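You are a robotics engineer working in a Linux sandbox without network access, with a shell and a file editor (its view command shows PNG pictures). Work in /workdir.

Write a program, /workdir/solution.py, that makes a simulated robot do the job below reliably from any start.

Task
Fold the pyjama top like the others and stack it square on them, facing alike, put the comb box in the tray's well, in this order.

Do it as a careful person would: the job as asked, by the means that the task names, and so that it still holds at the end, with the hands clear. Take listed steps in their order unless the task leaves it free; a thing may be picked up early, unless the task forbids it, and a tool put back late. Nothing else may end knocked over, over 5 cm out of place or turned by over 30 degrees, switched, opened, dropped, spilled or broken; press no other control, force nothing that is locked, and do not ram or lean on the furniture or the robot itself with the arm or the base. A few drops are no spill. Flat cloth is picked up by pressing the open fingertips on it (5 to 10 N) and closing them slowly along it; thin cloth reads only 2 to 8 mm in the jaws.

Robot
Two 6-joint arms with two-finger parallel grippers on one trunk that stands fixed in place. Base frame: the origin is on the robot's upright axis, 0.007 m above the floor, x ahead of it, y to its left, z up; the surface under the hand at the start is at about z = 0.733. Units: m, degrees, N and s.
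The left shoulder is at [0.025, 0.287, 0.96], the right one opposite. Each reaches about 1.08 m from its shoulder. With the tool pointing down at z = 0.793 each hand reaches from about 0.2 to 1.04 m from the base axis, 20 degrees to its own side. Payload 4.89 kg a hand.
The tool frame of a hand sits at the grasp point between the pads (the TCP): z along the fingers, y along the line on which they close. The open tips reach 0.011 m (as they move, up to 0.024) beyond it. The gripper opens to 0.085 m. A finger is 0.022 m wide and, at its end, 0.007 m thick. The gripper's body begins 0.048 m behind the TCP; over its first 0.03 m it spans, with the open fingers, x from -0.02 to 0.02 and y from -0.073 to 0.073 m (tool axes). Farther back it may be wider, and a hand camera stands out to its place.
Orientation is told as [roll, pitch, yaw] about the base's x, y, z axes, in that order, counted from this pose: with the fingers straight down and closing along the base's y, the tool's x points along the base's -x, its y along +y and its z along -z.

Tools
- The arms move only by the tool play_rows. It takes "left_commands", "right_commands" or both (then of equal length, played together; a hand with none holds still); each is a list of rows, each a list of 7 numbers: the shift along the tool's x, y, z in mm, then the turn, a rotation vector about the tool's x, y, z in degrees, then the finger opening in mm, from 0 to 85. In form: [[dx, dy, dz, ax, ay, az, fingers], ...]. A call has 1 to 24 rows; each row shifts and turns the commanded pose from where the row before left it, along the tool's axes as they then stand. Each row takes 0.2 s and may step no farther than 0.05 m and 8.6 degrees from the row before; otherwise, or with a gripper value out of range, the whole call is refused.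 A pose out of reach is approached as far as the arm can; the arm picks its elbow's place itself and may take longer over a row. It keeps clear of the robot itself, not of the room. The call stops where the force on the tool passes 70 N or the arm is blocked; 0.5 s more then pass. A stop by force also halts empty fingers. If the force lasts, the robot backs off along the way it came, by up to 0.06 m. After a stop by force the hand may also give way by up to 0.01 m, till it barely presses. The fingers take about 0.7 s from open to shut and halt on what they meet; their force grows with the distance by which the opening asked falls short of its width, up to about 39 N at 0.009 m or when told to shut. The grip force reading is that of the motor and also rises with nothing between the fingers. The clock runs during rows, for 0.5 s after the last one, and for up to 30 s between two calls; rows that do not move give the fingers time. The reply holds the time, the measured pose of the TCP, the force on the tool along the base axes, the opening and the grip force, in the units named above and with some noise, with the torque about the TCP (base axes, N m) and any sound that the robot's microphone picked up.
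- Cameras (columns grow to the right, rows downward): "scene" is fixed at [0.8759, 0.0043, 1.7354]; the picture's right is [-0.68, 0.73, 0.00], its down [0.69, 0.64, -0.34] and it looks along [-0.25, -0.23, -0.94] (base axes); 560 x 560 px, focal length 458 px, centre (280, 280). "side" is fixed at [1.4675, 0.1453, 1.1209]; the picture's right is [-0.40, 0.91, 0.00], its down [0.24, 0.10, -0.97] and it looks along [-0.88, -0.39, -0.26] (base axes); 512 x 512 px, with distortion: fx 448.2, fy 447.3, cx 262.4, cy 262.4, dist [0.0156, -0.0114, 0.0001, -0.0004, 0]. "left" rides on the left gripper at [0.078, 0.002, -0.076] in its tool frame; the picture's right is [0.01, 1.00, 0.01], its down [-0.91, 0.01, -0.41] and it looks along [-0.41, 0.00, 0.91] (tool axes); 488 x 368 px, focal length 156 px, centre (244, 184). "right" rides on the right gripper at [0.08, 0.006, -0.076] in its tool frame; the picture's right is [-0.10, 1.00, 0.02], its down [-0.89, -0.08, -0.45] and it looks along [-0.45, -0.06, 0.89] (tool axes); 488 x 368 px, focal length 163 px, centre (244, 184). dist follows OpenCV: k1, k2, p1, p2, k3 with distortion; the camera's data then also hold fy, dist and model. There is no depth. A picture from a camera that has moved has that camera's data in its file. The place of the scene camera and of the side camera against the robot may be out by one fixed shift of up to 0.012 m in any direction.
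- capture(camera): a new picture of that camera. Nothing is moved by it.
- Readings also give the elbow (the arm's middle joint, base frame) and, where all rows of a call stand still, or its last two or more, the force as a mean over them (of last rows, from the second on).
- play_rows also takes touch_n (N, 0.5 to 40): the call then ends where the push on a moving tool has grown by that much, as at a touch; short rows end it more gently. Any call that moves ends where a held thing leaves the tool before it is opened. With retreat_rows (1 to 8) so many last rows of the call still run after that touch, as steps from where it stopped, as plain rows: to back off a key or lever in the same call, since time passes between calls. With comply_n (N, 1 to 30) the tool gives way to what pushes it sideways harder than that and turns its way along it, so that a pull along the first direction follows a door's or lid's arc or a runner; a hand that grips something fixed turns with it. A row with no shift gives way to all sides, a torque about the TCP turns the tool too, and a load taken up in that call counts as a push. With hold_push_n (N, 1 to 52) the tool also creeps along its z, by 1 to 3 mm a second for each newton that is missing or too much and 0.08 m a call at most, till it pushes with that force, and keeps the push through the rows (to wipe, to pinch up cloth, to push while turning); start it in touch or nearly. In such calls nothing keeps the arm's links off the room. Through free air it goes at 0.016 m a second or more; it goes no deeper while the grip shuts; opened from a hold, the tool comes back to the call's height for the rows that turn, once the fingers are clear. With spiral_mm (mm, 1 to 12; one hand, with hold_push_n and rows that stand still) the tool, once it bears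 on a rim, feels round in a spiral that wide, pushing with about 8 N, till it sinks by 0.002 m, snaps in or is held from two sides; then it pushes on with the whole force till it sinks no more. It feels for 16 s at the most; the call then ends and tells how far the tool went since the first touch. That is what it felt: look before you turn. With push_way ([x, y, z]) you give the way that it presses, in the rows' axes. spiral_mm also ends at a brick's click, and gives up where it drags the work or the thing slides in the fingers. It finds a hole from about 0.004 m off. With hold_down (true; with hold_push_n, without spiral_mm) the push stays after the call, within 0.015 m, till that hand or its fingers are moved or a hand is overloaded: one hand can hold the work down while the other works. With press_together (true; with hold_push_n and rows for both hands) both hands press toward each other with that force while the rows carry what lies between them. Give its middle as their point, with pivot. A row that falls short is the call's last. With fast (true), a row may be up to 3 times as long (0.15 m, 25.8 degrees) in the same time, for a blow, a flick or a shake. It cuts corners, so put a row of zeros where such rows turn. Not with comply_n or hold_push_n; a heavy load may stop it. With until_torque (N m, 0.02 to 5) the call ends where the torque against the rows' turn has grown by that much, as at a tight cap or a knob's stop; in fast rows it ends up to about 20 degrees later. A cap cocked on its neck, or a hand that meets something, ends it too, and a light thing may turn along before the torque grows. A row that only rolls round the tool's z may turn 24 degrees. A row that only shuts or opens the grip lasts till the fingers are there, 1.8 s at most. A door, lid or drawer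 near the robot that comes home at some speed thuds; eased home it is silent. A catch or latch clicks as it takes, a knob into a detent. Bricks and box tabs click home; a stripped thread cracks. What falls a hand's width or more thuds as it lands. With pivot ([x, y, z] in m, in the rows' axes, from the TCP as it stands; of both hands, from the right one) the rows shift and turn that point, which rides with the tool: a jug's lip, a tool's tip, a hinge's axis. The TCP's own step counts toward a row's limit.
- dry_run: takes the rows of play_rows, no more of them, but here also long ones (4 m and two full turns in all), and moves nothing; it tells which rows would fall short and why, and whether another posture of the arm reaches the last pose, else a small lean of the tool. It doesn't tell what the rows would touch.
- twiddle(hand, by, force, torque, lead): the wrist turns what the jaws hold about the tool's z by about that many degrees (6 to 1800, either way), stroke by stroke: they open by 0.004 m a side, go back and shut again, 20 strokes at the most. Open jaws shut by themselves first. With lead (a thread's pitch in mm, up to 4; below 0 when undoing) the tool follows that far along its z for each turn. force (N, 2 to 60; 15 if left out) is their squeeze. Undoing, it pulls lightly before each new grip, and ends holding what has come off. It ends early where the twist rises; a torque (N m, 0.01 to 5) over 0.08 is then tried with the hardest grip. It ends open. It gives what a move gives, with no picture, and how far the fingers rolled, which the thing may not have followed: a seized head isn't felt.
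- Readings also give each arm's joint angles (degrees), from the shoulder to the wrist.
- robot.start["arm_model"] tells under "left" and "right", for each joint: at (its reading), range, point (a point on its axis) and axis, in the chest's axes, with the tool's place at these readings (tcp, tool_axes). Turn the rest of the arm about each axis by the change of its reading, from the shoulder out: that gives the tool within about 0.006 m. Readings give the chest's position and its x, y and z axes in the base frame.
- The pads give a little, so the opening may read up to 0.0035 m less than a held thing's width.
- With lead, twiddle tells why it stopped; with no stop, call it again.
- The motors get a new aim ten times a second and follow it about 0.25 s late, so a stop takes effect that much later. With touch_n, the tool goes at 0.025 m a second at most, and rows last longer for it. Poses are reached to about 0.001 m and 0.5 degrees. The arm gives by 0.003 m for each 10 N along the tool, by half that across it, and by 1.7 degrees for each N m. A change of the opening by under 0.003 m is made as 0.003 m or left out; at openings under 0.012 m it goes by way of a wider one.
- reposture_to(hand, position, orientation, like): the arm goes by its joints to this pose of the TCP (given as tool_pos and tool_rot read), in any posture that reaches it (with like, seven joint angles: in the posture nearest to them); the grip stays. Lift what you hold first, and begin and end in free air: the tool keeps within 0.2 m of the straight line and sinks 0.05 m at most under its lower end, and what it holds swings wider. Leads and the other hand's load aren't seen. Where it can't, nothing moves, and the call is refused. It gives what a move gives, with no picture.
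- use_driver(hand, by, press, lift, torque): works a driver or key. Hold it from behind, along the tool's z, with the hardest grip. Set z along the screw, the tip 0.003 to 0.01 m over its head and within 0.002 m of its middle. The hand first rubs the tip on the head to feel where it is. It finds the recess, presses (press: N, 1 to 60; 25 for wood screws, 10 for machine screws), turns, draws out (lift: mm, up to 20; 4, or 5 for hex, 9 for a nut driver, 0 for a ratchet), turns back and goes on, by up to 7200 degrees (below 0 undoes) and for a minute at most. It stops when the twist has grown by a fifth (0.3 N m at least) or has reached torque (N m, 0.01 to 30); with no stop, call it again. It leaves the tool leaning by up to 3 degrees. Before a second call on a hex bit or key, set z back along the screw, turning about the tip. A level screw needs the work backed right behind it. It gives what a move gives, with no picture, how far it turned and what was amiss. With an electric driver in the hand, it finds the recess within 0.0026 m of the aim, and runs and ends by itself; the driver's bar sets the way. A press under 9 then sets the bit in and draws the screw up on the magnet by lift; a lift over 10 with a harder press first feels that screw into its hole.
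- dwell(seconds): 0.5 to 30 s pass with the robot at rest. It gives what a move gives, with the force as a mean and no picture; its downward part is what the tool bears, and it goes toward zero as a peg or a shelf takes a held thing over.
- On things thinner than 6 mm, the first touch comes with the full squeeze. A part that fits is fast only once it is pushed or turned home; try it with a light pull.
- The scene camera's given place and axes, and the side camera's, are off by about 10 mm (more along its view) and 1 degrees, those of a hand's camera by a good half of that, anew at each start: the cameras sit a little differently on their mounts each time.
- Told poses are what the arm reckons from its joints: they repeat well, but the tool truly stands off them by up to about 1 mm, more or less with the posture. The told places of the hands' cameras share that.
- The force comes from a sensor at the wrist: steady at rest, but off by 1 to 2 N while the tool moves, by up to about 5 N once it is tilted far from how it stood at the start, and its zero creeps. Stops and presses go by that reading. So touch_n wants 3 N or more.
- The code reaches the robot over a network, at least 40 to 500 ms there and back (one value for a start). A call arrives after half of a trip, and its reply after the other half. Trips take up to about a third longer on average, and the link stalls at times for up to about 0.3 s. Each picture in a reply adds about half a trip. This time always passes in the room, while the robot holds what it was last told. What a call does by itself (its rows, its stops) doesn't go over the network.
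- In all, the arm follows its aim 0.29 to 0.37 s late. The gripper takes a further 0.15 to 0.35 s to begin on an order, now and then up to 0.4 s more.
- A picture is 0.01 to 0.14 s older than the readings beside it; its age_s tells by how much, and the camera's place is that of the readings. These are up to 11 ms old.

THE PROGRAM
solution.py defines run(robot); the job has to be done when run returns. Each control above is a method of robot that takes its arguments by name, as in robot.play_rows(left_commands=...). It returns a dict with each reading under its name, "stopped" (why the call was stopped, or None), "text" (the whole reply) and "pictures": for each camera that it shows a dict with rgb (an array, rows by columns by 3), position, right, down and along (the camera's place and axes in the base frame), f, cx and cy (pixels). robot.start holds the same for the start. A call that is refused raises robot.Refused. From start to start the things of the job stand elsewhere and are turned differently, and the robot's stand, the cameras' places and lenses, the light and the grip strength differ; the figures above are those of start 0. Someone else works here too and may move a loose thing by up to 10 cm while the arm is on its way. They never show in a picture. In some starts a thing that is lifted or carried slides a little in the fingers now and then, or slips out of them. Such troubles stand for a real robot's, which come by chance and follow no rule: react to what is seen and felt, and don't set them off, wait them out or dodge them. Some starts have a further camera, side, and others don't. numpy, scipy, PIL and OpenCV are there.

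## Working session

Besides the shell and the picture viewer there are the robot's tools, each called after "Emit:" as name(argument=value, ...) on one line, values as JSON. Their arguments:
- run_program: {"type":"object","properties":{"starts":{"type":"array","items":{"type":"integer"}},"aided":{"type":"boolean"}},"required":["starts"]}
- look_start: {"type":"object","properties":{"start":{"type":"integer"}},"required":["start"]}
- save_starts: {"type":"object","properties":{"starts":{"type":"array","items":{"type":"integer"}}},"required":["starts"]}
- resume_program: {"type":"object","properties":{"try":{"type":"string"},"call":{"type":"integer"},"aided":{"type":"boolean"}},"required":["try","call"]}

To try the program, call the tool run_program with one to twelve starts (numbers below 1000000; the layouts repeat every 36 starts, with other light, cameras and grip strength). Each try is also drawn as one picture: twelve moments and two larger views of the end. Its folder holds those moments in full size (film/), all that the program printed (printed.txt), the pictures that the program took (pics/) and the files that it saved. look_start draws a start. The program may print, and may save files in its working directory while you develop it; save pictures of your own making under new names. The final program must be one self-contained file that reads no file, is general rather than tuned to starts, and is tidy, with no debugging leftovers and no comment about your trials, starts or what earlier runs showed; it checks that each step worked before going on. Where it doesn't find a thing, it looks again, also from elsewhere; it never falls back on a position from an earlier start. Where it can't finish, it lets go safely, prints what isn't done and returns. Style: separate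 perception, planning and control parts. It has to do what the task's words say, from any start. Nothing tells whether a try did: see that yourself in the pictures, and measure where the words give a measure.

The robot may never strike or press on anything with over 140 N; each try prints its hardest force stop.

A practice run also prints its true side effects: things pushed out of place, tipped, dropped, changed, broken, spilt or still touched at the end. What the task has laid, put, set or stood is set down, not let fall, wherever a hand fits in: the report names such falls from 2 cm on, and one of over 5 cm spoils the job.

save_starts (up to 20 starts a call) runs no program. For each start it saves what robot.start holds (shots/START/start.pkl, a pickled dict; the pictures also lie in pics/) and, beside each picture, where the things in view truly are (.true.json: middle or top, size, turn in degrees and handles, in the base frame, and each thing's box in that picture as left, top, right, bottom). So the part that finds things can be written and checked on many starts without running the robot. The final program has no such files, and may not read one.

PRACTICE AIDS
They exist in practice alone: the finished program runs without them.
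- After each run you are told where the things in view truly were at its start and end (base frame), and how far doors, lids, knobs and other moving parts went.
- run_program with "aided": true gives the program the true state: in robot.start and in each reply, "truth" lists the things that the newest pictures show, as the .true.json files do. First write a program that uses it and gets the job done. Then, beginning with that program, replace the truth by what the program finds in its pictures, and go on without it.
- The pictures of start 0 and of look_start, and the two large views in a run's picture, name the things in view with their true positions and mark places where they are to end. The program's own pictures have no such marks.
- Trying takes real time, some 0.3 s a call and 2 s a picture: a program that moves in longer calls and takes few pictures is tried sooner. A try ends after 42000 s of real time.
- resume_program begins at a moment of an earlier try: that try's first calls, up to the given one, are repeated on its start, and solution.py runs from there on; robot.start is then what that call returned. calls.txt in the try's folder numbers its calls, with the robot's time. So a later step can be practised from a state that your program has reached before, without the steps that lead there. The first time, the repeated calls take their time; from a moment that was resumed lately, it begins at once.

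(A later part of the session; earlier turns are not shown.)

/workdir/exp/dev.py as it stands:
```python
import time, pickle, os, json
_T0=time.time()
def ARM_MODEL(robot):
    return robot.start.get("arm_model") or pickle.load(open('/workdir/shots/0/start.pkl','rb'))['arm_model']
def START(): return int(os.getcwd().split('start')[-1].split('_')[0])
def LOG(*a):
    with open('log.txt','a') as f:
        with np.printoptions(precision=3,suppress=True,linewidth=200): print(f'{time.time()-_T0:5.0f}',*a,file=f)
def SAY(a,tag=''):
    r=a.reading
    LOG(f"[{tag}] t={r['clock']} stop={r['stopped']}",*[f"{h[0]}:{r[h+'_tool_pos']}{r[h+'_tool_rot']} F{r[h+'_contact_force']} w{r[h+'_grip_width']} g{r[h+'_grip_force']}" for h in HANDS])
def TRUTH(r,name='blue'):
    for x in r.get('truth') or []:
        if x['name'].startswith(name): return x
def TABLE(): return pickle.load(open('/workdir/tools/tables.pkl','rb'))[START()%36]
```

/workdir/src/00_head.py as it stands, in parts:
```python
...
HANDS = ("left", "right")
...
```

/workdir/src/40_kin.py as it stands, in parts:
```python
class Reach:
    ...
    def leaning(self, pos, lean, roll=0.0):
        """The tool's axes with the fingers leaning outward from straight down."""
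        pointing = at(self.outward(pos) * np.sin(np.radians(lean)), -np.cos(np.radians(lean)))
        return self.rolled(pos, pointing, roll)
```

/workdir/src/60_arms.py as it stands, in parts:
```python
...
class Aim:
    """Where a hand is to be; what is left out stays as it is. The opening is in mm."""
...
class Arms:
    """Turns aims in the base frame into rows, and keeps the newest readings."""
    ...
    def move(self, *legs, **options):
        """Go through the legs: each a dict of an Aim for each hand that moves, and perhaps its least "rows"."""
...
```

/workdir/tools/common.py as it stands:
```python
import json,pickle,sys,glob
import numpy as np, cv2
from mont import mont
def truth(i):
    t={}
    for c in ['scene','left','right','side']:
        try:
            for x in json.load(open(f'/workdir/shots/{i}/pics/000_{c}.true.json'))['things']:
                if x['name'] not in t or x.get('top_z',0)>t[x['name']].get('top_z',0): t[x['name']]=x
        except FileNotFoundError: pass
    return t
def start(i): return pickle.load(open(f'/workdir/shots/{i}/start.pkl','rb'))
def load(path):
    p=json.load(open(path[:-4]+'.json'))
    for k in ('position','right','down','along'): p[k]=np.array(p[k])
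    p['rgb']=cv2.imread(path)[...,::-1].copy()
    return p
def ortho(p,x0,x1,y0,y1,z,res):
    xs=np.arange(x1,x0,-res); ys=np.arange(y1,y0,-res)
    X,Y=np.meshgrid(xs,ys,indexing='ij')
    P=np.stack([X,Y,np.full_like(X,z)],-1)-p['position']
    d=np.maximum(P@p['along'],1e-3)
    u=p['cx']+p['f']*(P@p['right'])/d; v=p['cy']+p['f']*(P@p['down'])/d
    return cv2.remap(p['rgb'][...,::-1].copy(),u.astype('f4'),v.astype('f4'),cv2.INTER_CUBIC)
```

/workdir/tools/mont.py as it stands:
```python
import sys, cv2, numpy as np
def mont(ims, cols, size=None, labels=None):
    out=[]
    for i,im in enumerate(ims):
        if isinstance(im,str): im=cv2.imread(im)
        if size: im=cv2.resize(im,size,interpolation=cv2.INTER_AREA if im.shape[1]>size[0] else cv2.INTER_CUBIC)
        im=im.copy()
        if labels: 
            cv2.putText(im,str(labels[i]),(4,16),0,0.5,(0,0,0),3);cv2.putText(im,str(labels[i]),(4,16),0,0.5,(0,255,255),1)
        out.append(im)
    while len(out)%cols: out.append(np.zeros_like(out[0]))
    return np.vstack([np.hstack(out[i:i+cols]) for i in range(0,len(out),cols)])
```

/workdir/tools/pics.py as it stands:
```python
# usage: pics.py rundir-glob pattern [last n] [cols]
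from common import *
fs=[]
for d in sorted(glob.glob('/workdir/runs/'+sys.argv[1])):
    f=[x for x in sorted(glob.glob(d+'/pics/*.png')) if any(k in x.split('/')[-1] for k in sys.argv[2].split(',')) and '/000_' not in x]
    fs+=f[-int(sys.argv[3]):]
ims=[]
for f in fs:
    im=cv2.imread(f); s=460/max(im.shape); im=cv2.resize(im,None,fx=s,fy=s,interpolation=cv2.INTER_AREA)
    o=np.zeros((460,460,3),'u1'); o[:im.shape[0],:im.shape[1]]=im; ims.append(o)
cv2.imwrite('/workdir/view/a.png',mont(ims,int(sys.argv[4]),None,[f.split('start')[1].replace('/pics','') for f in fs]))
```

Emit:
resume_program(try="008_start32", call=53, aided=true)

```text
start 32: the program ran to its end; ended at 129 s after 16 calls; force stops 0; side effects: none; picture: runs/009_start32/film.png
truly, at the start (base frame, m): blue pyjama top middle [0.783, 0.217, 0.775], its own corners (two of the hem, then the upper outer ends) [[0.875, 0.26, 0.745], [0.784, 0.253, 0.743], [0.707, 0.282, 0.746], [0.827, 0.126, 0.743]], the middle of its top edge [0.693, 0.167, 0.752], 23% lying open; comb box middle [0.949, -0.282, 0.751], turned -96.0 degrees; tray's well top [0.743, -0.034, 0.747], turned -101.0 degrees; bamboo tray middle [0.879, -0.061, 0.752], turned -101.0 degrees; folded pyjama top middle [0.913, -0.065, 0.776]
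truly, at the end (base frame, m): blue pyjama top middle [0.882, -0.038, 0.805], its own corners (two of the hem, then the upper outer ends) [[1.003, -0.045, 0.807], [0.975, 0.0, 0.802], [0.88, -0.006, 0.796], [0.867, 0.003, 0.807]], the middle of its top edge [0.962, -0.038, 0.816], 21% lying open; comb box middle [0.949, -0.282, 0.751], turned -96.0 degrees; tray's well top [0.743, -0.034, 0.747], turned -101.0 degrees; folded pyjama top middle [0.913, -0.065, 0.774]; bamboo tray middle [0.879, -0.061, 0.752], turned -101.0 degrees; folded pyjama top middle [0.916, -0.069, 0.756]
```

```bash
cd /workdir/tools; d=$(ls -d ../runs/009*); cut -c1-120 $d/log.txt; tail -1 $d/log.txt; python3 pics.py '009*' left,side 8 4
```

```text
  285 [0.74  0.255] [ 1.    -0.021]
  285 left lean 0
  296 [down] t=106.8 stop=None l:[0.7285, 0.2549, 0.7724][-0.1, -0.4, -90.9] F[-0.1, -0.6, 5.2] w0.0553 g1.7 r:[0.6006, 
  342 [shut] t=110.8 stop=None l:[0.729, 0.2553, 0.7768][0.4, 0.0, -91.3] F[-0.2, 0.9, 6.8] w0.0092 g39.5 r:[0.6005, -0.
  381 [up] t=113.9 stop=None l:[0.6289, 0.2576, 1.0432][-0.1, 0.0, -91.3] F[0.2, 0.2, -0.9] w0.0092 g40.2 r:[0.6007, -0.
  383 slack -0.044904657359108535
  444 [over] t=119.1 stop=None l:[0.952, -0.0379, 1.0157][-28.8, -11.3, 59.5] F[0.8, -0.6, -1.8] w0.0076 g34.7 r:[0.6007
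  446 slack -0.027462649826902608
  446 slack 0.049438125579340686
  467 slack 0.1312607204703231
  467 slack 0.17566892158289815
  527 [laid] t=123.4 stop=None l:[0.815, -0.0465, 0.809][-54.7, -0.1, 78.9] F[1.8, -1.3, -1.7] w0.0076 g33.1 r:[0.6007, 
  571 [released] t=126.2 stop=None l:[0.7429, -0.0326, 0.8602][-54.8, 0.0, 78.8] F[1.2, -1.8, -2.1] w0.0223 g0.1 r:[0.60
  572 [look] t=128.7 stop=None l:[0.8384, -0.0583, 0.9455][0.3, -5.6, 6.6] F[0.1, -0.6, -0.4] w0.0749 g0.1 r:[0.6007, -0
  573 {'name': 'blue pyjama top', 'centre': [0.882, -0.038, 0.805], 'corners': [[0.955, 0.031, 0.797], [0.81, 0.012, 0.7
  573 {'name': 'blue pyjama top', 'centre': [0.882, -0.038, 0.805], 'corners': [[0.955, 0.031, 0.797], [0.81, 0.012, 0.782], [0.82, -0.121, 0.801], [0.99, -0.087, 0.794]], 'top_z': 0.836, 'own_corners': [[1.003, -0.045, 0.807], [0.975, 0.0, 0.802], [0.88, -0.006, 0.796], [0.867, 0.003, 0.807]], 'lies_open': 0.21, 'neck': [0.962, -0.038, 0.816]}
```

View /workdir/view/a.png

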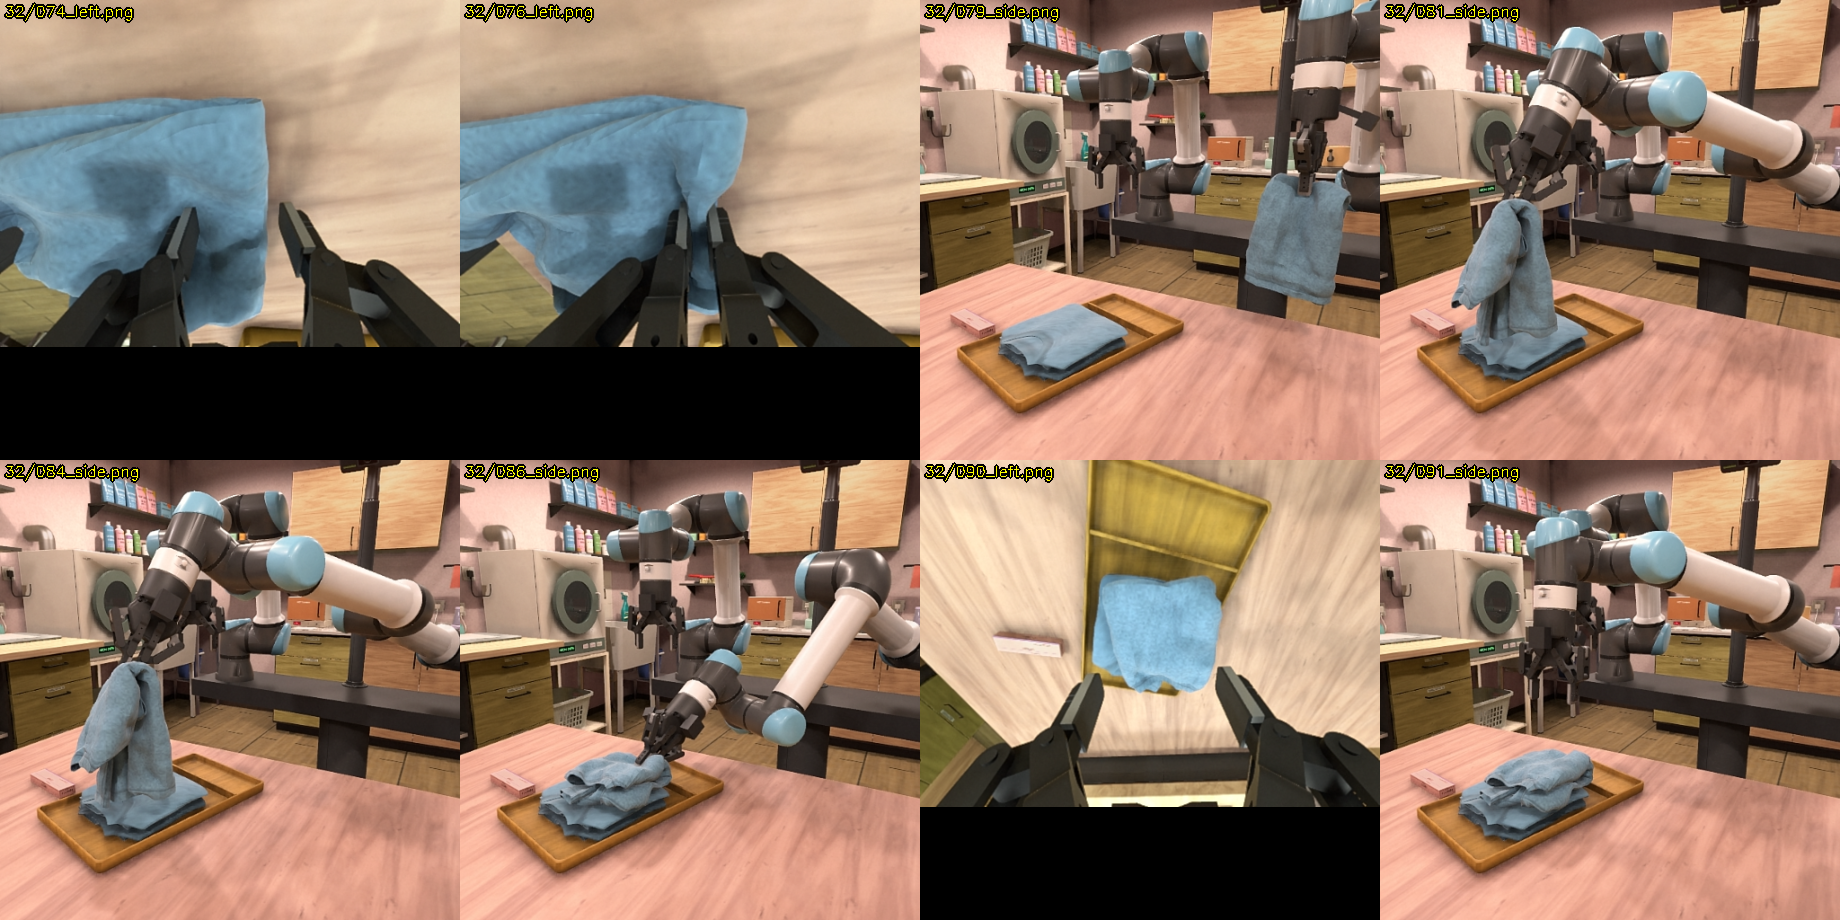

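```bash
cd /workdir
cat > exp/e8.py <<'E'
def run(robot):
    a=Arms(robot)
    pickle.dump(robot.start,open('start.pkl','wb'))
    for d,lean,roll,y in ((.46,18,0,.25),(.30,10,100,.3),(.30,10,-100,.3),(.2,0,0,.3)):
        leg={}
        for h,s in zip(HANDS,(1,-1)):
            t=np.array([.80,s*y,.74]); R=a.reach[h].leaning(t,lean,roll); leg[h]=Aim(t-d*R[:,2],R)
        a.move(leg,fast=True); SAY(a)
        for h in HANDS: robot.capture(camera=h)
    for h in HANDS: robot.capture(camera=h)
E
cat src/00_head.py exp/dev.py src/40_kin.py src/60_arms.py exp/h.py exp/e8.py > solution.py
```

```text
(no output)
```

Emit:
run_program(starts=[38,41,47,53,57,60,62,63,64,67])

```text
start 38: the program ran to its end; ended at 11 s after 14 calls; force stops 0; side effects: none; picture: runs/010_start38/film.png
truly, at the start (base frame, m): blue pyjama top middle [0.793, 0.105, 0.762], its own corners (two of the hem, then the upper outer ends) [[0.705, 0.119, 0.732], [0.743, 0.079, 0.732], [0.854, 0.148, 0.732], [0.707, 0.177, 0.732]], the middle of its top edge [0.807, 0.185, 0.738], 23% lying open; comb box middle [0.867, -0.437, 0.74], turned -111.0 degrees; tray's well top [0.828, -0.105, 0.735], turned -132.0 degrees
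truly, at the end (base frame, m): blue pyjama top middle [0.793, 0.105, 0.762], its own corners (two of the hem, then the upper outer ends) [[0.705, 0.119, 0.732], [0.743, 0.079, 0.732], [0.854, 0.148, 0.732], [0.707, 0.177, 0.732]], the middle of its top edge [0.807, 0.185, 0.738], 23% lying open; comb box middle [0.867, -0.437, 0.74], turned -111.0 degrees; tray's well top [0.828, -0.105, 0.735], turned -132.0 degrees; folded pyjama top middle [0.951, -0.213, 0.764]; folded pyjama top middle [0.952, -0.217, 0.745]; bamboo tray middle [0.926, -0.193, 0.74], turned -132.0 degrees

start 41: the program ran to its end; ended at 9 s after 14 calls; force stops 0; side effects: none; picture: runs/010_start41/film.png
truly, at the start (base frame, m): blue pyjama top middle [0.751, -0.108, 0.767], its own corners (two of the hem, then the upper outer ends) [[0.794, -0.021, 0.748], [0.708, -0.119, 0.757], [0.692, -0.069, 0.774], [0.765, -0.17, 0.743]], the middle of its top edge [0.636, -0.157, 0.752], 21% lying open; comb box middle [0.729, -0.665, 0.751], turned -112.0 degrees; tray's well top [0.647, -0.368, 0.747], turned -102.0 degrees; bamboo tray middle [0.776, -0.397, 0.752], turned -102.0 degrees; folded pyjama top middle [0.808, -0.402, 0.776]
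truly, at the end (base frame, m): blue pyjama top middle [0.751, -0.108, 0.767], its own corners (two of the hem, then the upper outer ends) [[0.794, -0.021, 0.748], [0.708, -0.119, 0.757], [0.692, -0.069, 0.774], [0.765, -0.17, 0.743]], the middle of its top edge [0.636, -0.157, 0.752], 21% lying open; comb box middle [0.729, -0.665, 0.751], turned -112.0 degrees; tray's well top [0.647, -0.368, 0.747], turned -102.0 degrees; folded pyjama top middle [0.808, -0.402, 0.776]; folded pyjama top middle [0.811, -0.405, 0.756]; bamboo tray middle [0.776, -0.397, 0.752], turned -102.0 degrees

start 47: the program ran to its end; ended at 10 s after 14 calls; force stops 0; side effects: none; picture: runs/010_start47/film.png
truly, at the start (base frame, m): blue pyjama top middle [0.774, -0.117, 0.774], its own corners (two of the hem, then the upper outer ends) [[0.717, -0.186, 0.748], [0.775, -0.142, 0.747], [0.84, -0.185, 0.746], [0.719, -0.066, 0.746]], the middle of its top edge [0.866, -0.069, 0.759], 21% lying open; comb box middle [0.717, -0.652, 0.754], turned -77.0 degrees; tray's well top [0.712, -0.378, 0.75], turned -108.0 degrees
truly, at the end (base frame, m): blue pyjama top middle [0.774, -0.117, 0.774], its own corners (two of the hem, then the upper outer ends) [[0.717, -0.186, 0.748], [0.775, -0.142, 0.747], [0.84, -0.185, 0.746], [0.719, -0.066, 0.746]], the middle of its top edge [0.866, -0.069, 0.759], 21% lying open; comb box middle [0.717, -0.652, 0.754], turned -77.0 degrees; tray's well top [0.712, -0.378, 0.75], turned -108.0 degrees; folded pyjama top middle [0.861, -0.424, 0.779]; bamboo tray middle [0.832, -0.416, 0.755], turned -108.0 degrees; folded pyjama top middle [0.864, -0.428, 0.759]

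start 53: the program ran to its end; ended at 15 s after 14 calls; force stops 0; side effects: none; picture: runs/010_start53/film.png
truly, at the start (base frame, m): blue pyjama top middle [0.839, 0.135, 0.759], its own corners (two of the hem, then the upper outer ends) [[0.78, 0.065, 0.732], [0.889, 0.104, 0.732], [0.897, 0.094, 0.781], [0.801, 0.218, 0.731]], the middle of its top edge [0.931, 0.216, 0.741], 22% lying open; comb box middle [0.98, -0.469, 0.74], turned -103.0 degrees; tray's well top [0.801, -0.212, 0.735], turned -85.0 degrees
truly, at the end (base frame, m): blue pyjama top middle [0.839, 0.135, 0.759], its own corners (two of the hem, then the upper outer ends) [[0.78, 0.065, 0.732], [0.889, 0.104, 0.732], [0.897, 0.094, 0.781], [0.801, 0.218, 0.731]], the middle of its top edge [0.931, 0.216, 0.741], 22% lying open; comb box middle [0.98, -0.469, 0.74], turned -103.0 degrees; tray's well top [0.801, -0.212, 0.735], turned -85.0 degrees; bamboo tray middle [0.931, -0.2, 0.74], turned -85.0 degrees; folded pyjama top middle [0.963, -0.195, 0.764]; folded pyjama top middle [0.967, -0.197, 0.745]

start 57: the program ran to its end; ended at 12 s after 14 calls; force stops 0; side effects: none; picture: runs/010_start57/film.png
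truly, at the start (base frame, m): blue pyjama top middle [0.838, 0.066, 0.765], its own corners (two of the hem, then the upper outer ends) [[0.878, 0.122, 0.745], [0.831, 0.089, 0.759], [0.764, 0.145, 0.747], [0.825, -0.026, 0.745]], the middle of its top edge [0.723, 0.011, 0.752], 25% lying open; comb box middle [0.898, -0.448, 0.753], turned -113.0 degrees; tray's well top [0.742, -0.163, 0.749], turned -84.0 degrees; bamboo tray middle [0.878, -0.148, 0.754], turned -84.0 degrees; folded pyjama top middle [0.911, -0.143, 0.778]; folded pyjama top middle [0.915, -0.145, 0.758]
truly, at the end (base frame, m): blue pyjama top middle [0.838, 0.066, 0.765], its own corners (two of the hem, then the upper outer ends) [[0.878, 0.122, 0.745], [0.831, 0.089, 0.759], [0.764, 0.145, 0.747], [0.825, -0.026, 0.745]], the middle of its top edge [0.723, 0.011, 0.752], 25% lying open; comb box middle [0.898, -0.448, 0.753], turned -113.0 degrees; tray's well top [0.742, -0.163, 0.749], turned -84.0 degrees; folded pyjama top middle [0.911, -0.143, 0.778]; bamboo tray middle [0.878, -0.148, 0.754], turned -84.0 degrees; folded pyjama top middle [0.915, -0.145, 0.758]

start 60: the program ran to its end; ended at 10 s after 14 calls; force stops 0; side effects: none; picture: runs/010_start60/film.png
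truly, at the start (base frame, m): blue pyjama top middle [0.802, -0.101, 0.769], its own corners (two of the hem, then the upper outer ends) [[0.701, -0.108, 0.738], [0.789, -0.134, 0.736], [0.851, -0.188, 0.739], [0.793, 0.0, 0.736]], the middle of its top edge [0.904, -0.085, 0.745], 23% lying open; comb box middle [0.76, -0.633, 0.744], turned -75.0 degrees; tray's well top [0.622, -0.367, 0.74], turned -105.0 degrees; folded pyjama top middle [0.79, -0.41, 0.769]; bamboo tray middle [0.756, -0.403, 0.745], turned -105.0 degrees; folded pyjama top middle [0.792, -0.414, 0.75]
truly, at the end (base frame, m): blue pyjama top middle [0.802, -0.101, 0.769], its own corners (two of the hem, then the upper outer ends) [[0.701, -0.108, 0.738], [0.789, -0.134, 0.736], [0.851, -0.188, 0.739], [0.793, 0.0, 0.736]], the middle of its top edge [0.904, -0.085, 0.745], 23% lying open; comb box middle [0.76, -0.633, 0.744], turned -75.0 degrees; tray's well top [0.622, -0.367, 0.74], turned -105.0 degrees; folded pyjama top middle [0.79, -0.41, 0.769]; folded pyjama top middle [0.792, -0.414, 0.75]; bamboo tray middle [0.756, -0.403, 0.745], turned -105.0 degrees; blue welcome box right outer wall middle [0.722, -0.339, 0.556], turned to -0.0 degrees (shut 90.0, open 0.0); blue welcome box right wall top middle [0.703, -0.366, 0.556], turned to -0.0 degrees (shut 90.0, open 0.0); blue welcome box front wall middle [0.729, -0.193, 0.556], turned to 0.0 degrees (shut 90.0, open 0.0); blue welcome box right front ear middle [0.664, -0.285, 0.556], turned to -0.0 degrees (shut 90.0, open 0.0); blue welcome box right inner wall middle [0.685, -0.391, 0.556], turned to -0.0 degrees (shut 90.0, open 0.0)
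truly, parts that move: blue welcome box right outer wall turns from 90 (shut) to 0 (open) degrees: -0 at the start, -0 to -0 on the way, -0 at the end; blue welcome box right wall top turns from 90 (shut) to 0 (open) degrees: -0 at the start, -0 to -0 on the way, -0 at the end; blue welcome box front wall turns from 90 (shut) to 0 (open) degrees: 0 at the start, 0 to 0 on the way, 0 at the end; blue welcome box right front ear turns from 90 (shut) to 0 (open) degrees: -0 at the start, -0 to -0 on the way, -0 at the end; blue welcome box right inner wall turns from 90 (shut) to 0 (open) degrees: -0 at the start, -0 to -0 on the way, -0 at the end

start 62: the program ran to its end; ended at 11 s after 14 calls; force stops 0; side effects: none; picture: runs/010_start62/film.png
truly, at the start (base frame, m): blue pyjama top middle [0.822, 0.16, 0.765], its own corners (two of the hem, then the upper outer ends) [[0.865, 0.225, 0.736], [0.813, 0.168, 0.744], [0.784, 0.241, 0.739], [0.858, 0.088, 0.736]], the middle of its top edge [0.73, 0.09, 0.748], 21% lying open; comb box middle [0.945, -0.411, 0.743], turned -100.0 degrees; tray's well top [0.762, -0.16, 0.74], turned -66.0 degrees
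truly, at the end (base frame, m): blue pyjama top middle [0.822, 0.16, 0.765], its own corners (two of the hem, then the upper outer ends) [[0.865, 0.225, 0.736], [0.813, 0.168, 0.744], [0.784, 0.241, 0.739], [0.858, 0.088, 0.736]], the middle of its top edge [0.73, 0.09, 0.748], 21% lying open; comb box middle [0.945, -0.411, 0.743], turned -100.0 degrees; tray's well top [0.762, -0.16, 0.74], turned -66.0 degrees; bamboo tray middle [0.887, -0.103, 0.745], turned -66.0 degrees; folded pyjama top middle [0.917, -0.087, 0.769]; folded pyjama top middle [0.921, -0.089, 0.749]

start 63: the program ran to its end; ended at 14 s after 14 calls; force stops 0; side effects: none; picture: runs/010_start63/film.png
truly, at the start (base frame, m): blue pyjama top middle [0.817, 0.108, 0.772], its own corners (two of the hem, then the upper outer ends) [[0.975, 0.153, 0.752], [0.764, 0.111, 0.75], [0.715, 0.169, 0.751], [0.872, 0.029, 0.75]], the middle of its top edge [0.707, 0.069, 0.763], 29% lying open; comb box middle [0.882, -0.48, 0.759], turned -120.0 degrees; tray's well top [0.802, -0.073, 0.755], turned -137.0 degrees
truly, at the end (base frame, m): blue pyjama top middle [0.817, 0.108, 0.772], its own corners (two of the hem, then the upper outer ends) [[0.975, 0.153, 0.752], [0.764, 0.111, 0.75], [0.715, 0.169, 0.751], [0.872, 0.029, 0.75]], the middle of its top edge [0.707, 0.069, 0.763], 29% lying open; comb box middle [0.882, -0.48, 0.759], turned -120.0 degrees; tray's well top [0.802, -0.073, 0.755], turned -137.0 degrees; folded pyjama top middle [0.914, -0.188, 0.783]; folded pyjama top middle [0.914, -0.192, 0.764]; bamboo tray middle [0.891, -0.166, 0.76], turned -137.0 degrees; blue welcome box right inner wall middle [0.786, -0.197, 0.571], turned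 to -0.0 degrees (shut 90.0, open 0.0); blue welcome box right front ear middle [0.762, -0.091, 0.571], turned to -0.0 degrees (shut 90.0, open 0.0)
truly, parts that move: blue welcome box right inner wall turns from 90 (shut) to 0 (open) degrees: -0 at the start, -0 to -0 on the way, -0 at the end; blue welcome box right front ear turns from 90 (shut) to 0 (open) degrees: -0 at the start, -0 to -0 on the way, -0 at the end

start 64: the program ran to its end; ended at 10 s after 14 calls; force stops 0; side effects: none; picture: runs/010_start64/film.png
truly, at the start (base frame, m): blue pyjama top middle [0.762, 0.269, 0.764], its own corners (two of the hem, then the upper outer ends) [[0.765, 0.389, 0.737], [0.778, 0.265, 0.76], [0.703, 0.302, 0.753], [0.813, 0.232, 0.735]], the middle of its top edge [0.667, 0.204, 0.744], 20% lying open; comb box middle [0.94, -0.233, 0.743], turned -43.0 degrees; tray's well top [0.786, -0.002, 0.739], turned -91.0 degrees
truly, at the end (base frame, m): blue pyjama top middle [0.762, 0.269, 0.764], its own corners (two of the hem, then the upper outer ends) [[0.765, 0.389, 0.737], [0.778, 0.265, 0.76], [0.703, 0.302, 0.753], [0.813, 0.232, 0.735]], the middle of its top edge [0.667, 0.204, 0.744], 20% lying open; comb box middle [0.94, -0.233, 0.743], turned -43.0 degrees; tray's well top [0.786, -0.002, 0.739], turned -91.0 degrees; bamboo tray middle [0.922, -0.004, 0.744], turned -91.0 degrees; folded pyjama top middle [0.956, -0.002, 0.768]; folded pyjama top middle [0.959, -0.005, 0.748]

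start 67: the program ran to its end; ended at 10 s after 14 calls; force stops 0; side effects: none; picture: runs/010_start67/film.png
truly, at the start (base frame, m): blue pyjama top middle [0.749, 0.293, 0.77], its own corners (two of the hem, then the upper outer ends) [[0.836, 0.347, 0.739], [0.746, 0.329, 0.737], [0.666, 0.347, 0.74], [0.805, 0.209, 0.737]], the middle of its top edge [0.667, 0.232, 0.746], 23% lying open; comb box middle [0.963, -0.288, 0.744], turned -75.0 degrees; tray's well top [0.717, -0.004, 0.741], turned -87.0 degrees
truly, at the end (base frame, m): blue pyjama top middle [0.749, 0.293, 0.77], its own corners (two of the hem, then the upper outer ends) [[0.836, 0.347, 0.739], [0.746, 0.329, 0.737], [0.666, 0.347, 0.74], [0.805, 0.209, 0.737]], the middle of its top edge [0.667, 0.232, 0.746], 23% lying open; comb box middle [0.963, -0.288, 0.744], turned -75.0 degrees; tray's well top [0.717, -0.004, 0.741], turned -87.0 degrees; folded pyjama top middle [0.887, 0.008, 0.77]; bamboo tray middle [0.854, 0.004, 0.746], turned -87.0 degrees; folded pyjama top middle [0.89, 0.006, 0.75]
```

```bash
cd /workdir/tools; cut -c1-250 ../runs/010_start38/log.txt; python3 - <<'E'
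from common import *
ims=[];lab=[]
for d in sorted(glob.glob('../runs/010*')):
    for h in('left','right'):
        f=sorted(glob.glob(d+f'/pics/*{h}.png')); ims.append(f[1]); lab.append(d[-2:])
        a,b=load(f[-2]),load(f[-1]); print(np.round((a['position']-b['position'])*1000,1),end=' ')
cv2.imwrite('../view/a.png',mont(ims,5,(366,276),lab))
E
```

```text
    1 [] t=2.0 stop=None l:[0.6583, 0.2572, 1.1775][0.0, -18.1, -2.8] F[0.3, -0.4, -0.2] w0.0853 g0.1 r:[0.658, -0.2567, 1.1779][0.0, -17.8, 2.8] F[0.8, -0.7, -0.3] w0.0853 g0.0
    4 [] t=4.2 stop=None l:[0.7475, 0.2991, 1.0356][-9.8, 1.7, 101.0] F[-0.4, -0.7, -0.3] w0.0853 g0.0 r:[0.7487, -0.2997, 1.0357][-9.9, 1.6, 98.7] F[0.8, -0.8, -0.1] w0.0853 g0.1
    7 [] t=7.3 stop=None l:[0.7472, 0.299, 1.0356][9.9, 1.5, -98.6] F[0.0, -0.2, -0.7] w0.0853 g0.1 r:[0.7479, -0.2986, 1.0357][10.2, 1.6, -100.7] F[0.2, -0.3, -0.6] w0.0853 g0.1
    9 [] t=9.6 stop=None l:[0.7997, 0.2999, 0.9392][0.4, 0.1, 0.8] F[-0.1, 0.6, -0.2] w0.0853 g0.0 r:[0.7994, -0.3003, 0.9388][0.0, 0.3, -1.3] F[0.0, 0.0, -0.5] w0.0853 g0.1
[ 0.  -0.1 -0.1] [ 0.1  0.  -0.1] [0.  0.1 0. ] [ 0.1 -0.1  0.1] [0.2 0.  0. ] [ 0.1 -0.1  0. ] [ 0.2 -0.2  0.1] [0. 0. 0.] [ 0.  -0.2 -0.1] [0.1 0.  0. ] [ 0.1 -0.3 -0.1] [ 0.   0.  -0.1] [ 0.  -0.1  0. ] [0.1 0.  0. ] [ 0.1  0.  -0.1] [ 0.   0.  -0.1] [ 0.2 -0.1 -0.2] [0.1 0.  0. ] [ 0.2  0.  -0.3] [ 0.  -0.1  0.1] 
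```

View /workdir/view/a.png

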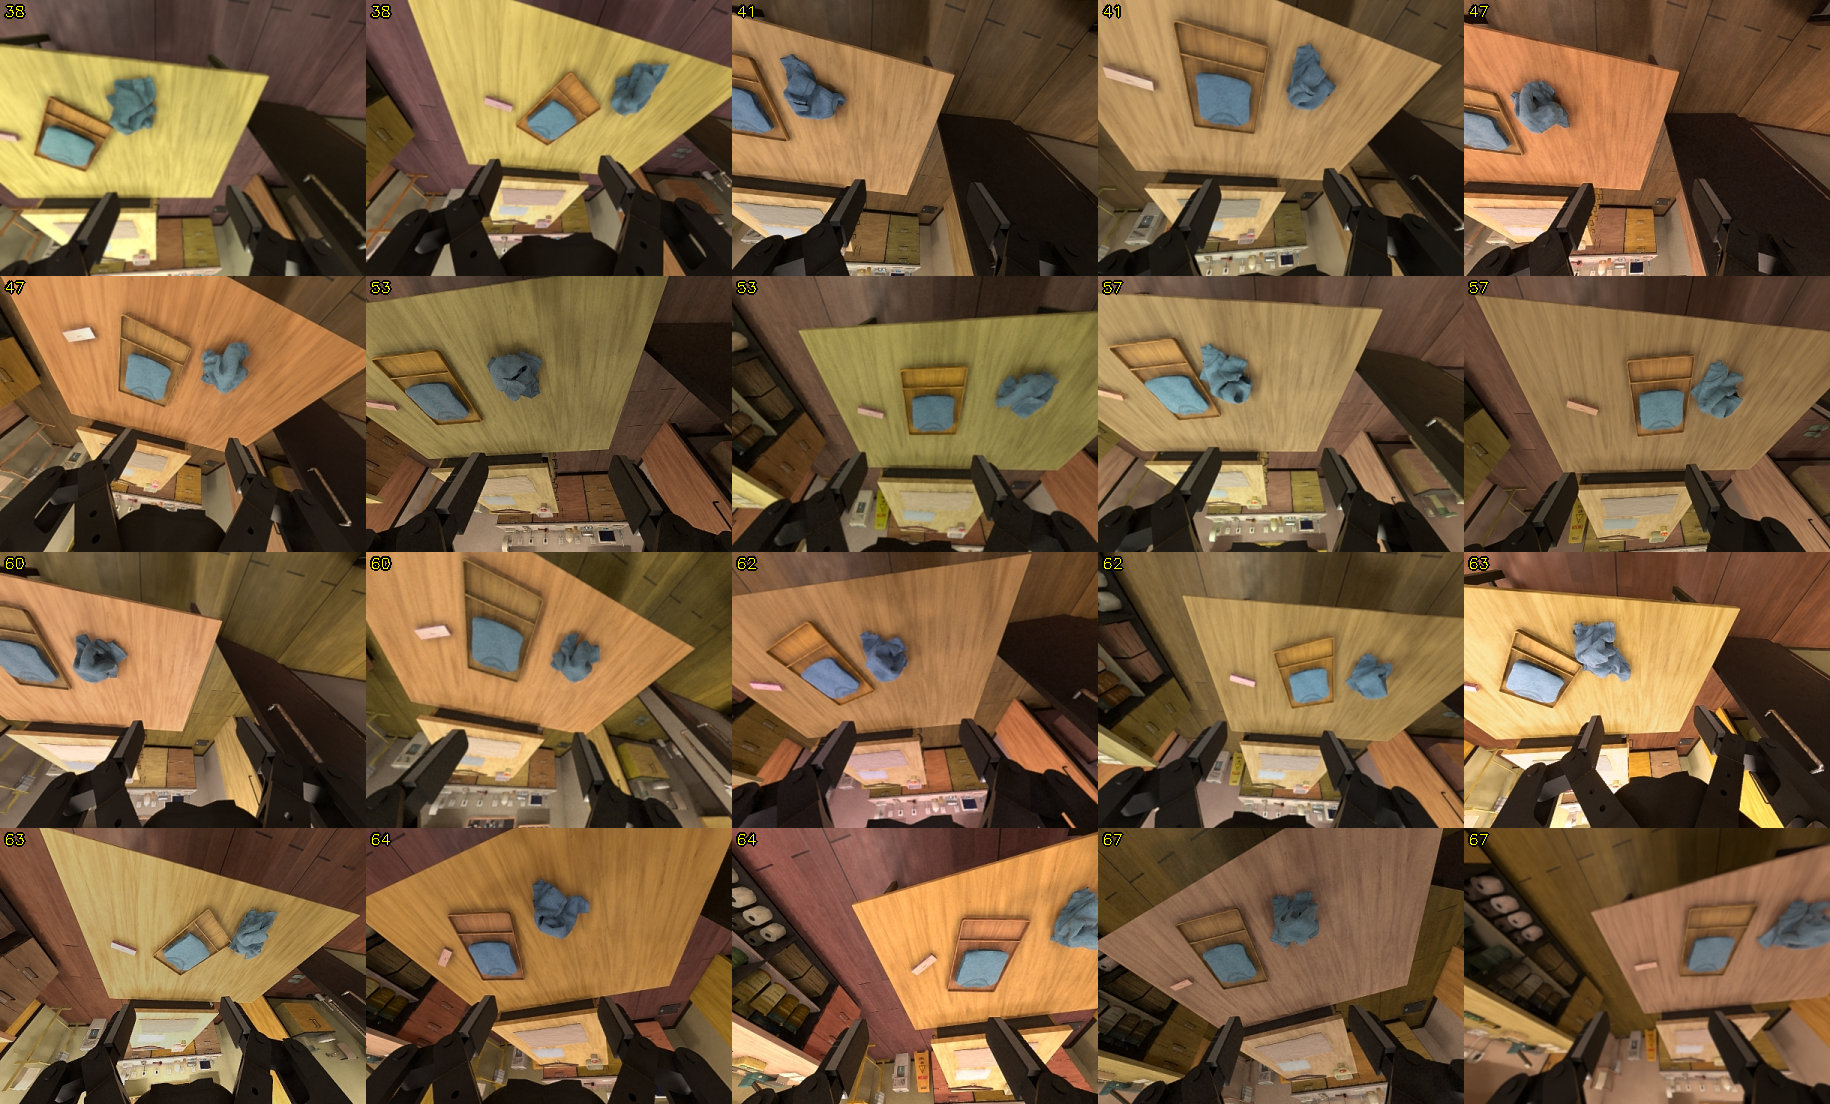

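```bash
cd /workdir; echo ------; cat src/00_head.py src/40_kin.py src/60_arms.py
```

```text
------
"""Fold the pyjama top, stack it on the pile in the tray, and put the comb box in the tray's well."""
from dataclasses import dataclass, field, replace

import cv2
import numpy as np
from scipy import ndimage, optimize
from scipy.spatial import cKDTree
from scipy.spatial.transform import Rotation

HANDS = ("left", "right")
UP = np.array([0.0, 0.0, 1.0])


# =====================================================================================
# Geometry
# =====================================================================================

def unit(v):
    v = np.asarray(v, float)
    return v / np.maximum(np.linalg.norm(v, axis=-1, keepdims=True), 1e-12)


def length(v):
    return np.linalg.norm(v, axis=-1)


def across(v):
    """A flat vector turned a quarter turn to the left."""
    v = np.asarray(v, float)
    return np.stack([-v[..., 1], v[..., 0]], -1)


def heading(degrees):
    return np.stack([np.cos(np.radians(degrees)), np.sin(np.radians(degrees))], -1)


def bearing(v):
    return np.degrees(np.arctan2(v[..., 1], v[..., 0]))


def wrap(degrees):
    return (degrees + 180.0) % 360.0 - 180.0


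def at(xy, z=0.0):
    """Flat points or vectors, given a height."""
    xy = np.asarray(xy, float)[..., :2]
    return np.concatenate([xy, np.broadcast_to(np.asarray(z, float)[..., None], xy.shape[:-1] + (1,))], -1)


def turn_about(axis, degrees):
    return Rotation.from_rotvec(unit(axis) * np.radians(degrees)).as_matrix()


def tool_axes(pointing, closing):
    """The tool's axes, as columns, for fingers that point and close along these directions."""
    z = unit(pointing)
    y = unit(closing - z * (closing @ z))
    return np.column_stack([np.cross(y, z), y, z])


class Reach:
    """What one arm can reach: a shoulder on an upright axis, two links in a plane, and an offset wrist."""

    ROLL_LIMIT = 168.0

    def __init__(self, model, chest):
        points, axes = np.array(model["point"]), np.array(model["axis"])
        normal = unit(axes[1])
        in_plane = lambda v: length(v - normal * (v @ normal))
        self.base = points[0] + chest
        self.span = in_plane(points[3] - points[1]) + in_plane(points[4] - points[3])
        self.offset = (points[5] - points[0]) @ normal
        self.wrist = abs((points[6] - points[5]) @ axes[5])
        self.tool = abs((np.array(model["tcp"]) - points[5]) @ axes[6])

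    def outward(self, point):
        """The flat direction in which the arm stretches when its wrist is over this point."""
        way = np.asarray(point)[..., :2] - self.base[:2]
        return heading(bearing(way) - np.degrees(np.arcsin(np.clip(self.offset / length(way), -1, 1))))

    def _wrist(self, pos, pointing):
        centre = pos - self.tool * pointing
        normal = at(across(self.outward(centre)))
        link = unit(np.cross(pointing, normal))
        return centre - self.wrist * link - self.offset * normal, link

    def slack(self, pos, pointing):
        """How much farther the arm could stretch from this pose."""
        return self.span - length(self._wrist(pos, pointing)[0] - self.base)

    def roll(self, pos, axes):
        """The last joint's turn from its middle."""
        link = self._wrist(pos, axes[:, 2])[1]
        return np.degrees(np.arctan2(np.cross(link, axes[:, 0]) @ axes[:, 2], -link @ axes[:, 0]))

    def rolled(self, pos, pointing, roll):
        """The tool's axes for a pointing direction and a turn of the last joint."""
        x = turn_about(-pointing, roll) @ -self._wrist(pos, pointing)[1]
        return np.column_stack([x, np.cross(pointing, x), pointing])

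    def leaning(self, pos, lean, roll=0.0):
        """The tool's axes with the fingers leaning outward from straight down."""
        pointing = at(self.outward(pos) * np.sin(np.radians(lean)), -np.cos(np.radians(lean)))
        return self.rolled(pos, pointing, roll)


@dataclass
class Aim:
    """Where a hand is to be; what is left out stays as it is. The opening is in mm."""
    pos: object = None
    axes: object = None
    opening: object = None


class Arms:
    """Turns aims in the base frame into rows, and keeps the newest readings."""

    STEP, TURN, ROLL, ROWS = 0.048, 8.3, 23.0, 24

    def __init__(self, robot):
        self.robot = robot
        self.reading = robot.start
        self.reach = {h: Reach(ARM_MODEL(robot)[h], np.array(robot.start["chest position"])) for h in HANDS}
        self.opening = {h: 0.0 if self.width(h) < 0.015 else min(85.0, 1000 * self.width(h)) for h in HANDS}

    def pos(self, hand):
        return np.array(self.reading[hand + "_tool_pos"], float)

    def axes(self, hand):
        return Rotation.from_euler("xyz", self.reading[hand + "_tool_rot"], degrees=True).as_matrix() * [-1, 1, -1]

    def force(self, hand):
        return np.array(self.reading[hand + "_contact_force"], float)

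    def width(self, hand):
        return self.reading[hand + "_grip_width"]

    def _leg(self, hand, old, new, count):
        """Poses along a straight leg, rolling the way that keeps the last joint inside its range."""
        reach = self.reach[hand]
        rolls = [reach.roll(aim.pos, aim.axes) for aim in (old, new)]
        poses = []
        for part in np.arange(1, count + 1) / count:
            mix = lambda a, b: a + (b - a) * part
            pos = mix(old.pos, new.pos)
            axes = reach.rolled(pos, unit(mix(old.axes[:, 2], new.axes[:, 2])), mix(*rolls))
            poses.append(Aim(pos, axes, mix(old.opening, new.opening)))
        return poses

    @staticmethod
    def _rows(old, poses):
        rows = []
        for new in poses:
            turn = Rotation.from_matrix(old.axes.T @ new.axes).as_rotvec(degrees=True)
            rows.append([*(1000 * old.axes.T @ (new.pos - old.pos)), *turn, new.opening])
            old = new
        return np.round(rows, 3)

    def move(self, *legs, **options):
        """Go through the legs: each a dict of an Aim for each hand that moves, and perhaps its least "rows"."""
        hands = [h for h in HANDS if any(h in leg for leg in legs)]
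        now = {h: Aim(self.pos(h), self.axes(h), self.opening[h]) for h in hands}
        scale = 3.0 if options.get("fast") else 1.0
        rows = {h: [] for h in hands}
        for leg in legs:
            goal = {h: replace(now[h], **{k: v for k, v in vars(leg.get(h, Aim())).items() if v is not None})
                    for h in hands}
            count = leg.get("rows", 1)
            while True:
                part = {h: self._rows(now[h], self._leg(h, now[h], goal[h], count)) for h in hands}
                excess = max(max(length(r[:, :3]).max() / (1000 * self.STEP), length(r[:, 3:6]).max() / self.TURN)
                             for r in part.values()) / scale
                if excess <= 1.0:
                    break
                count = max(count + 1, int(count * excess))
            for h in hands:
                rows[h] += part[h].tolist()
            now = goal
        for first in range(0, len(rows[hands[0]]), self.ROWS):
            call = {h + "_commands": rows[h][first:first + self.ROWS] for h in hands}
            self.reading = self.robot.play_rows(**call, **options)
            for h in hands:
                self.opening[h] = call[h + "_commands"][-1][6]
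            if self.reading["stopped"]:
                break
        return self.reading["stopped"]

    def wait(self, seconds):
        self.reading = self.robot.dwell(seconds=seconds)
```

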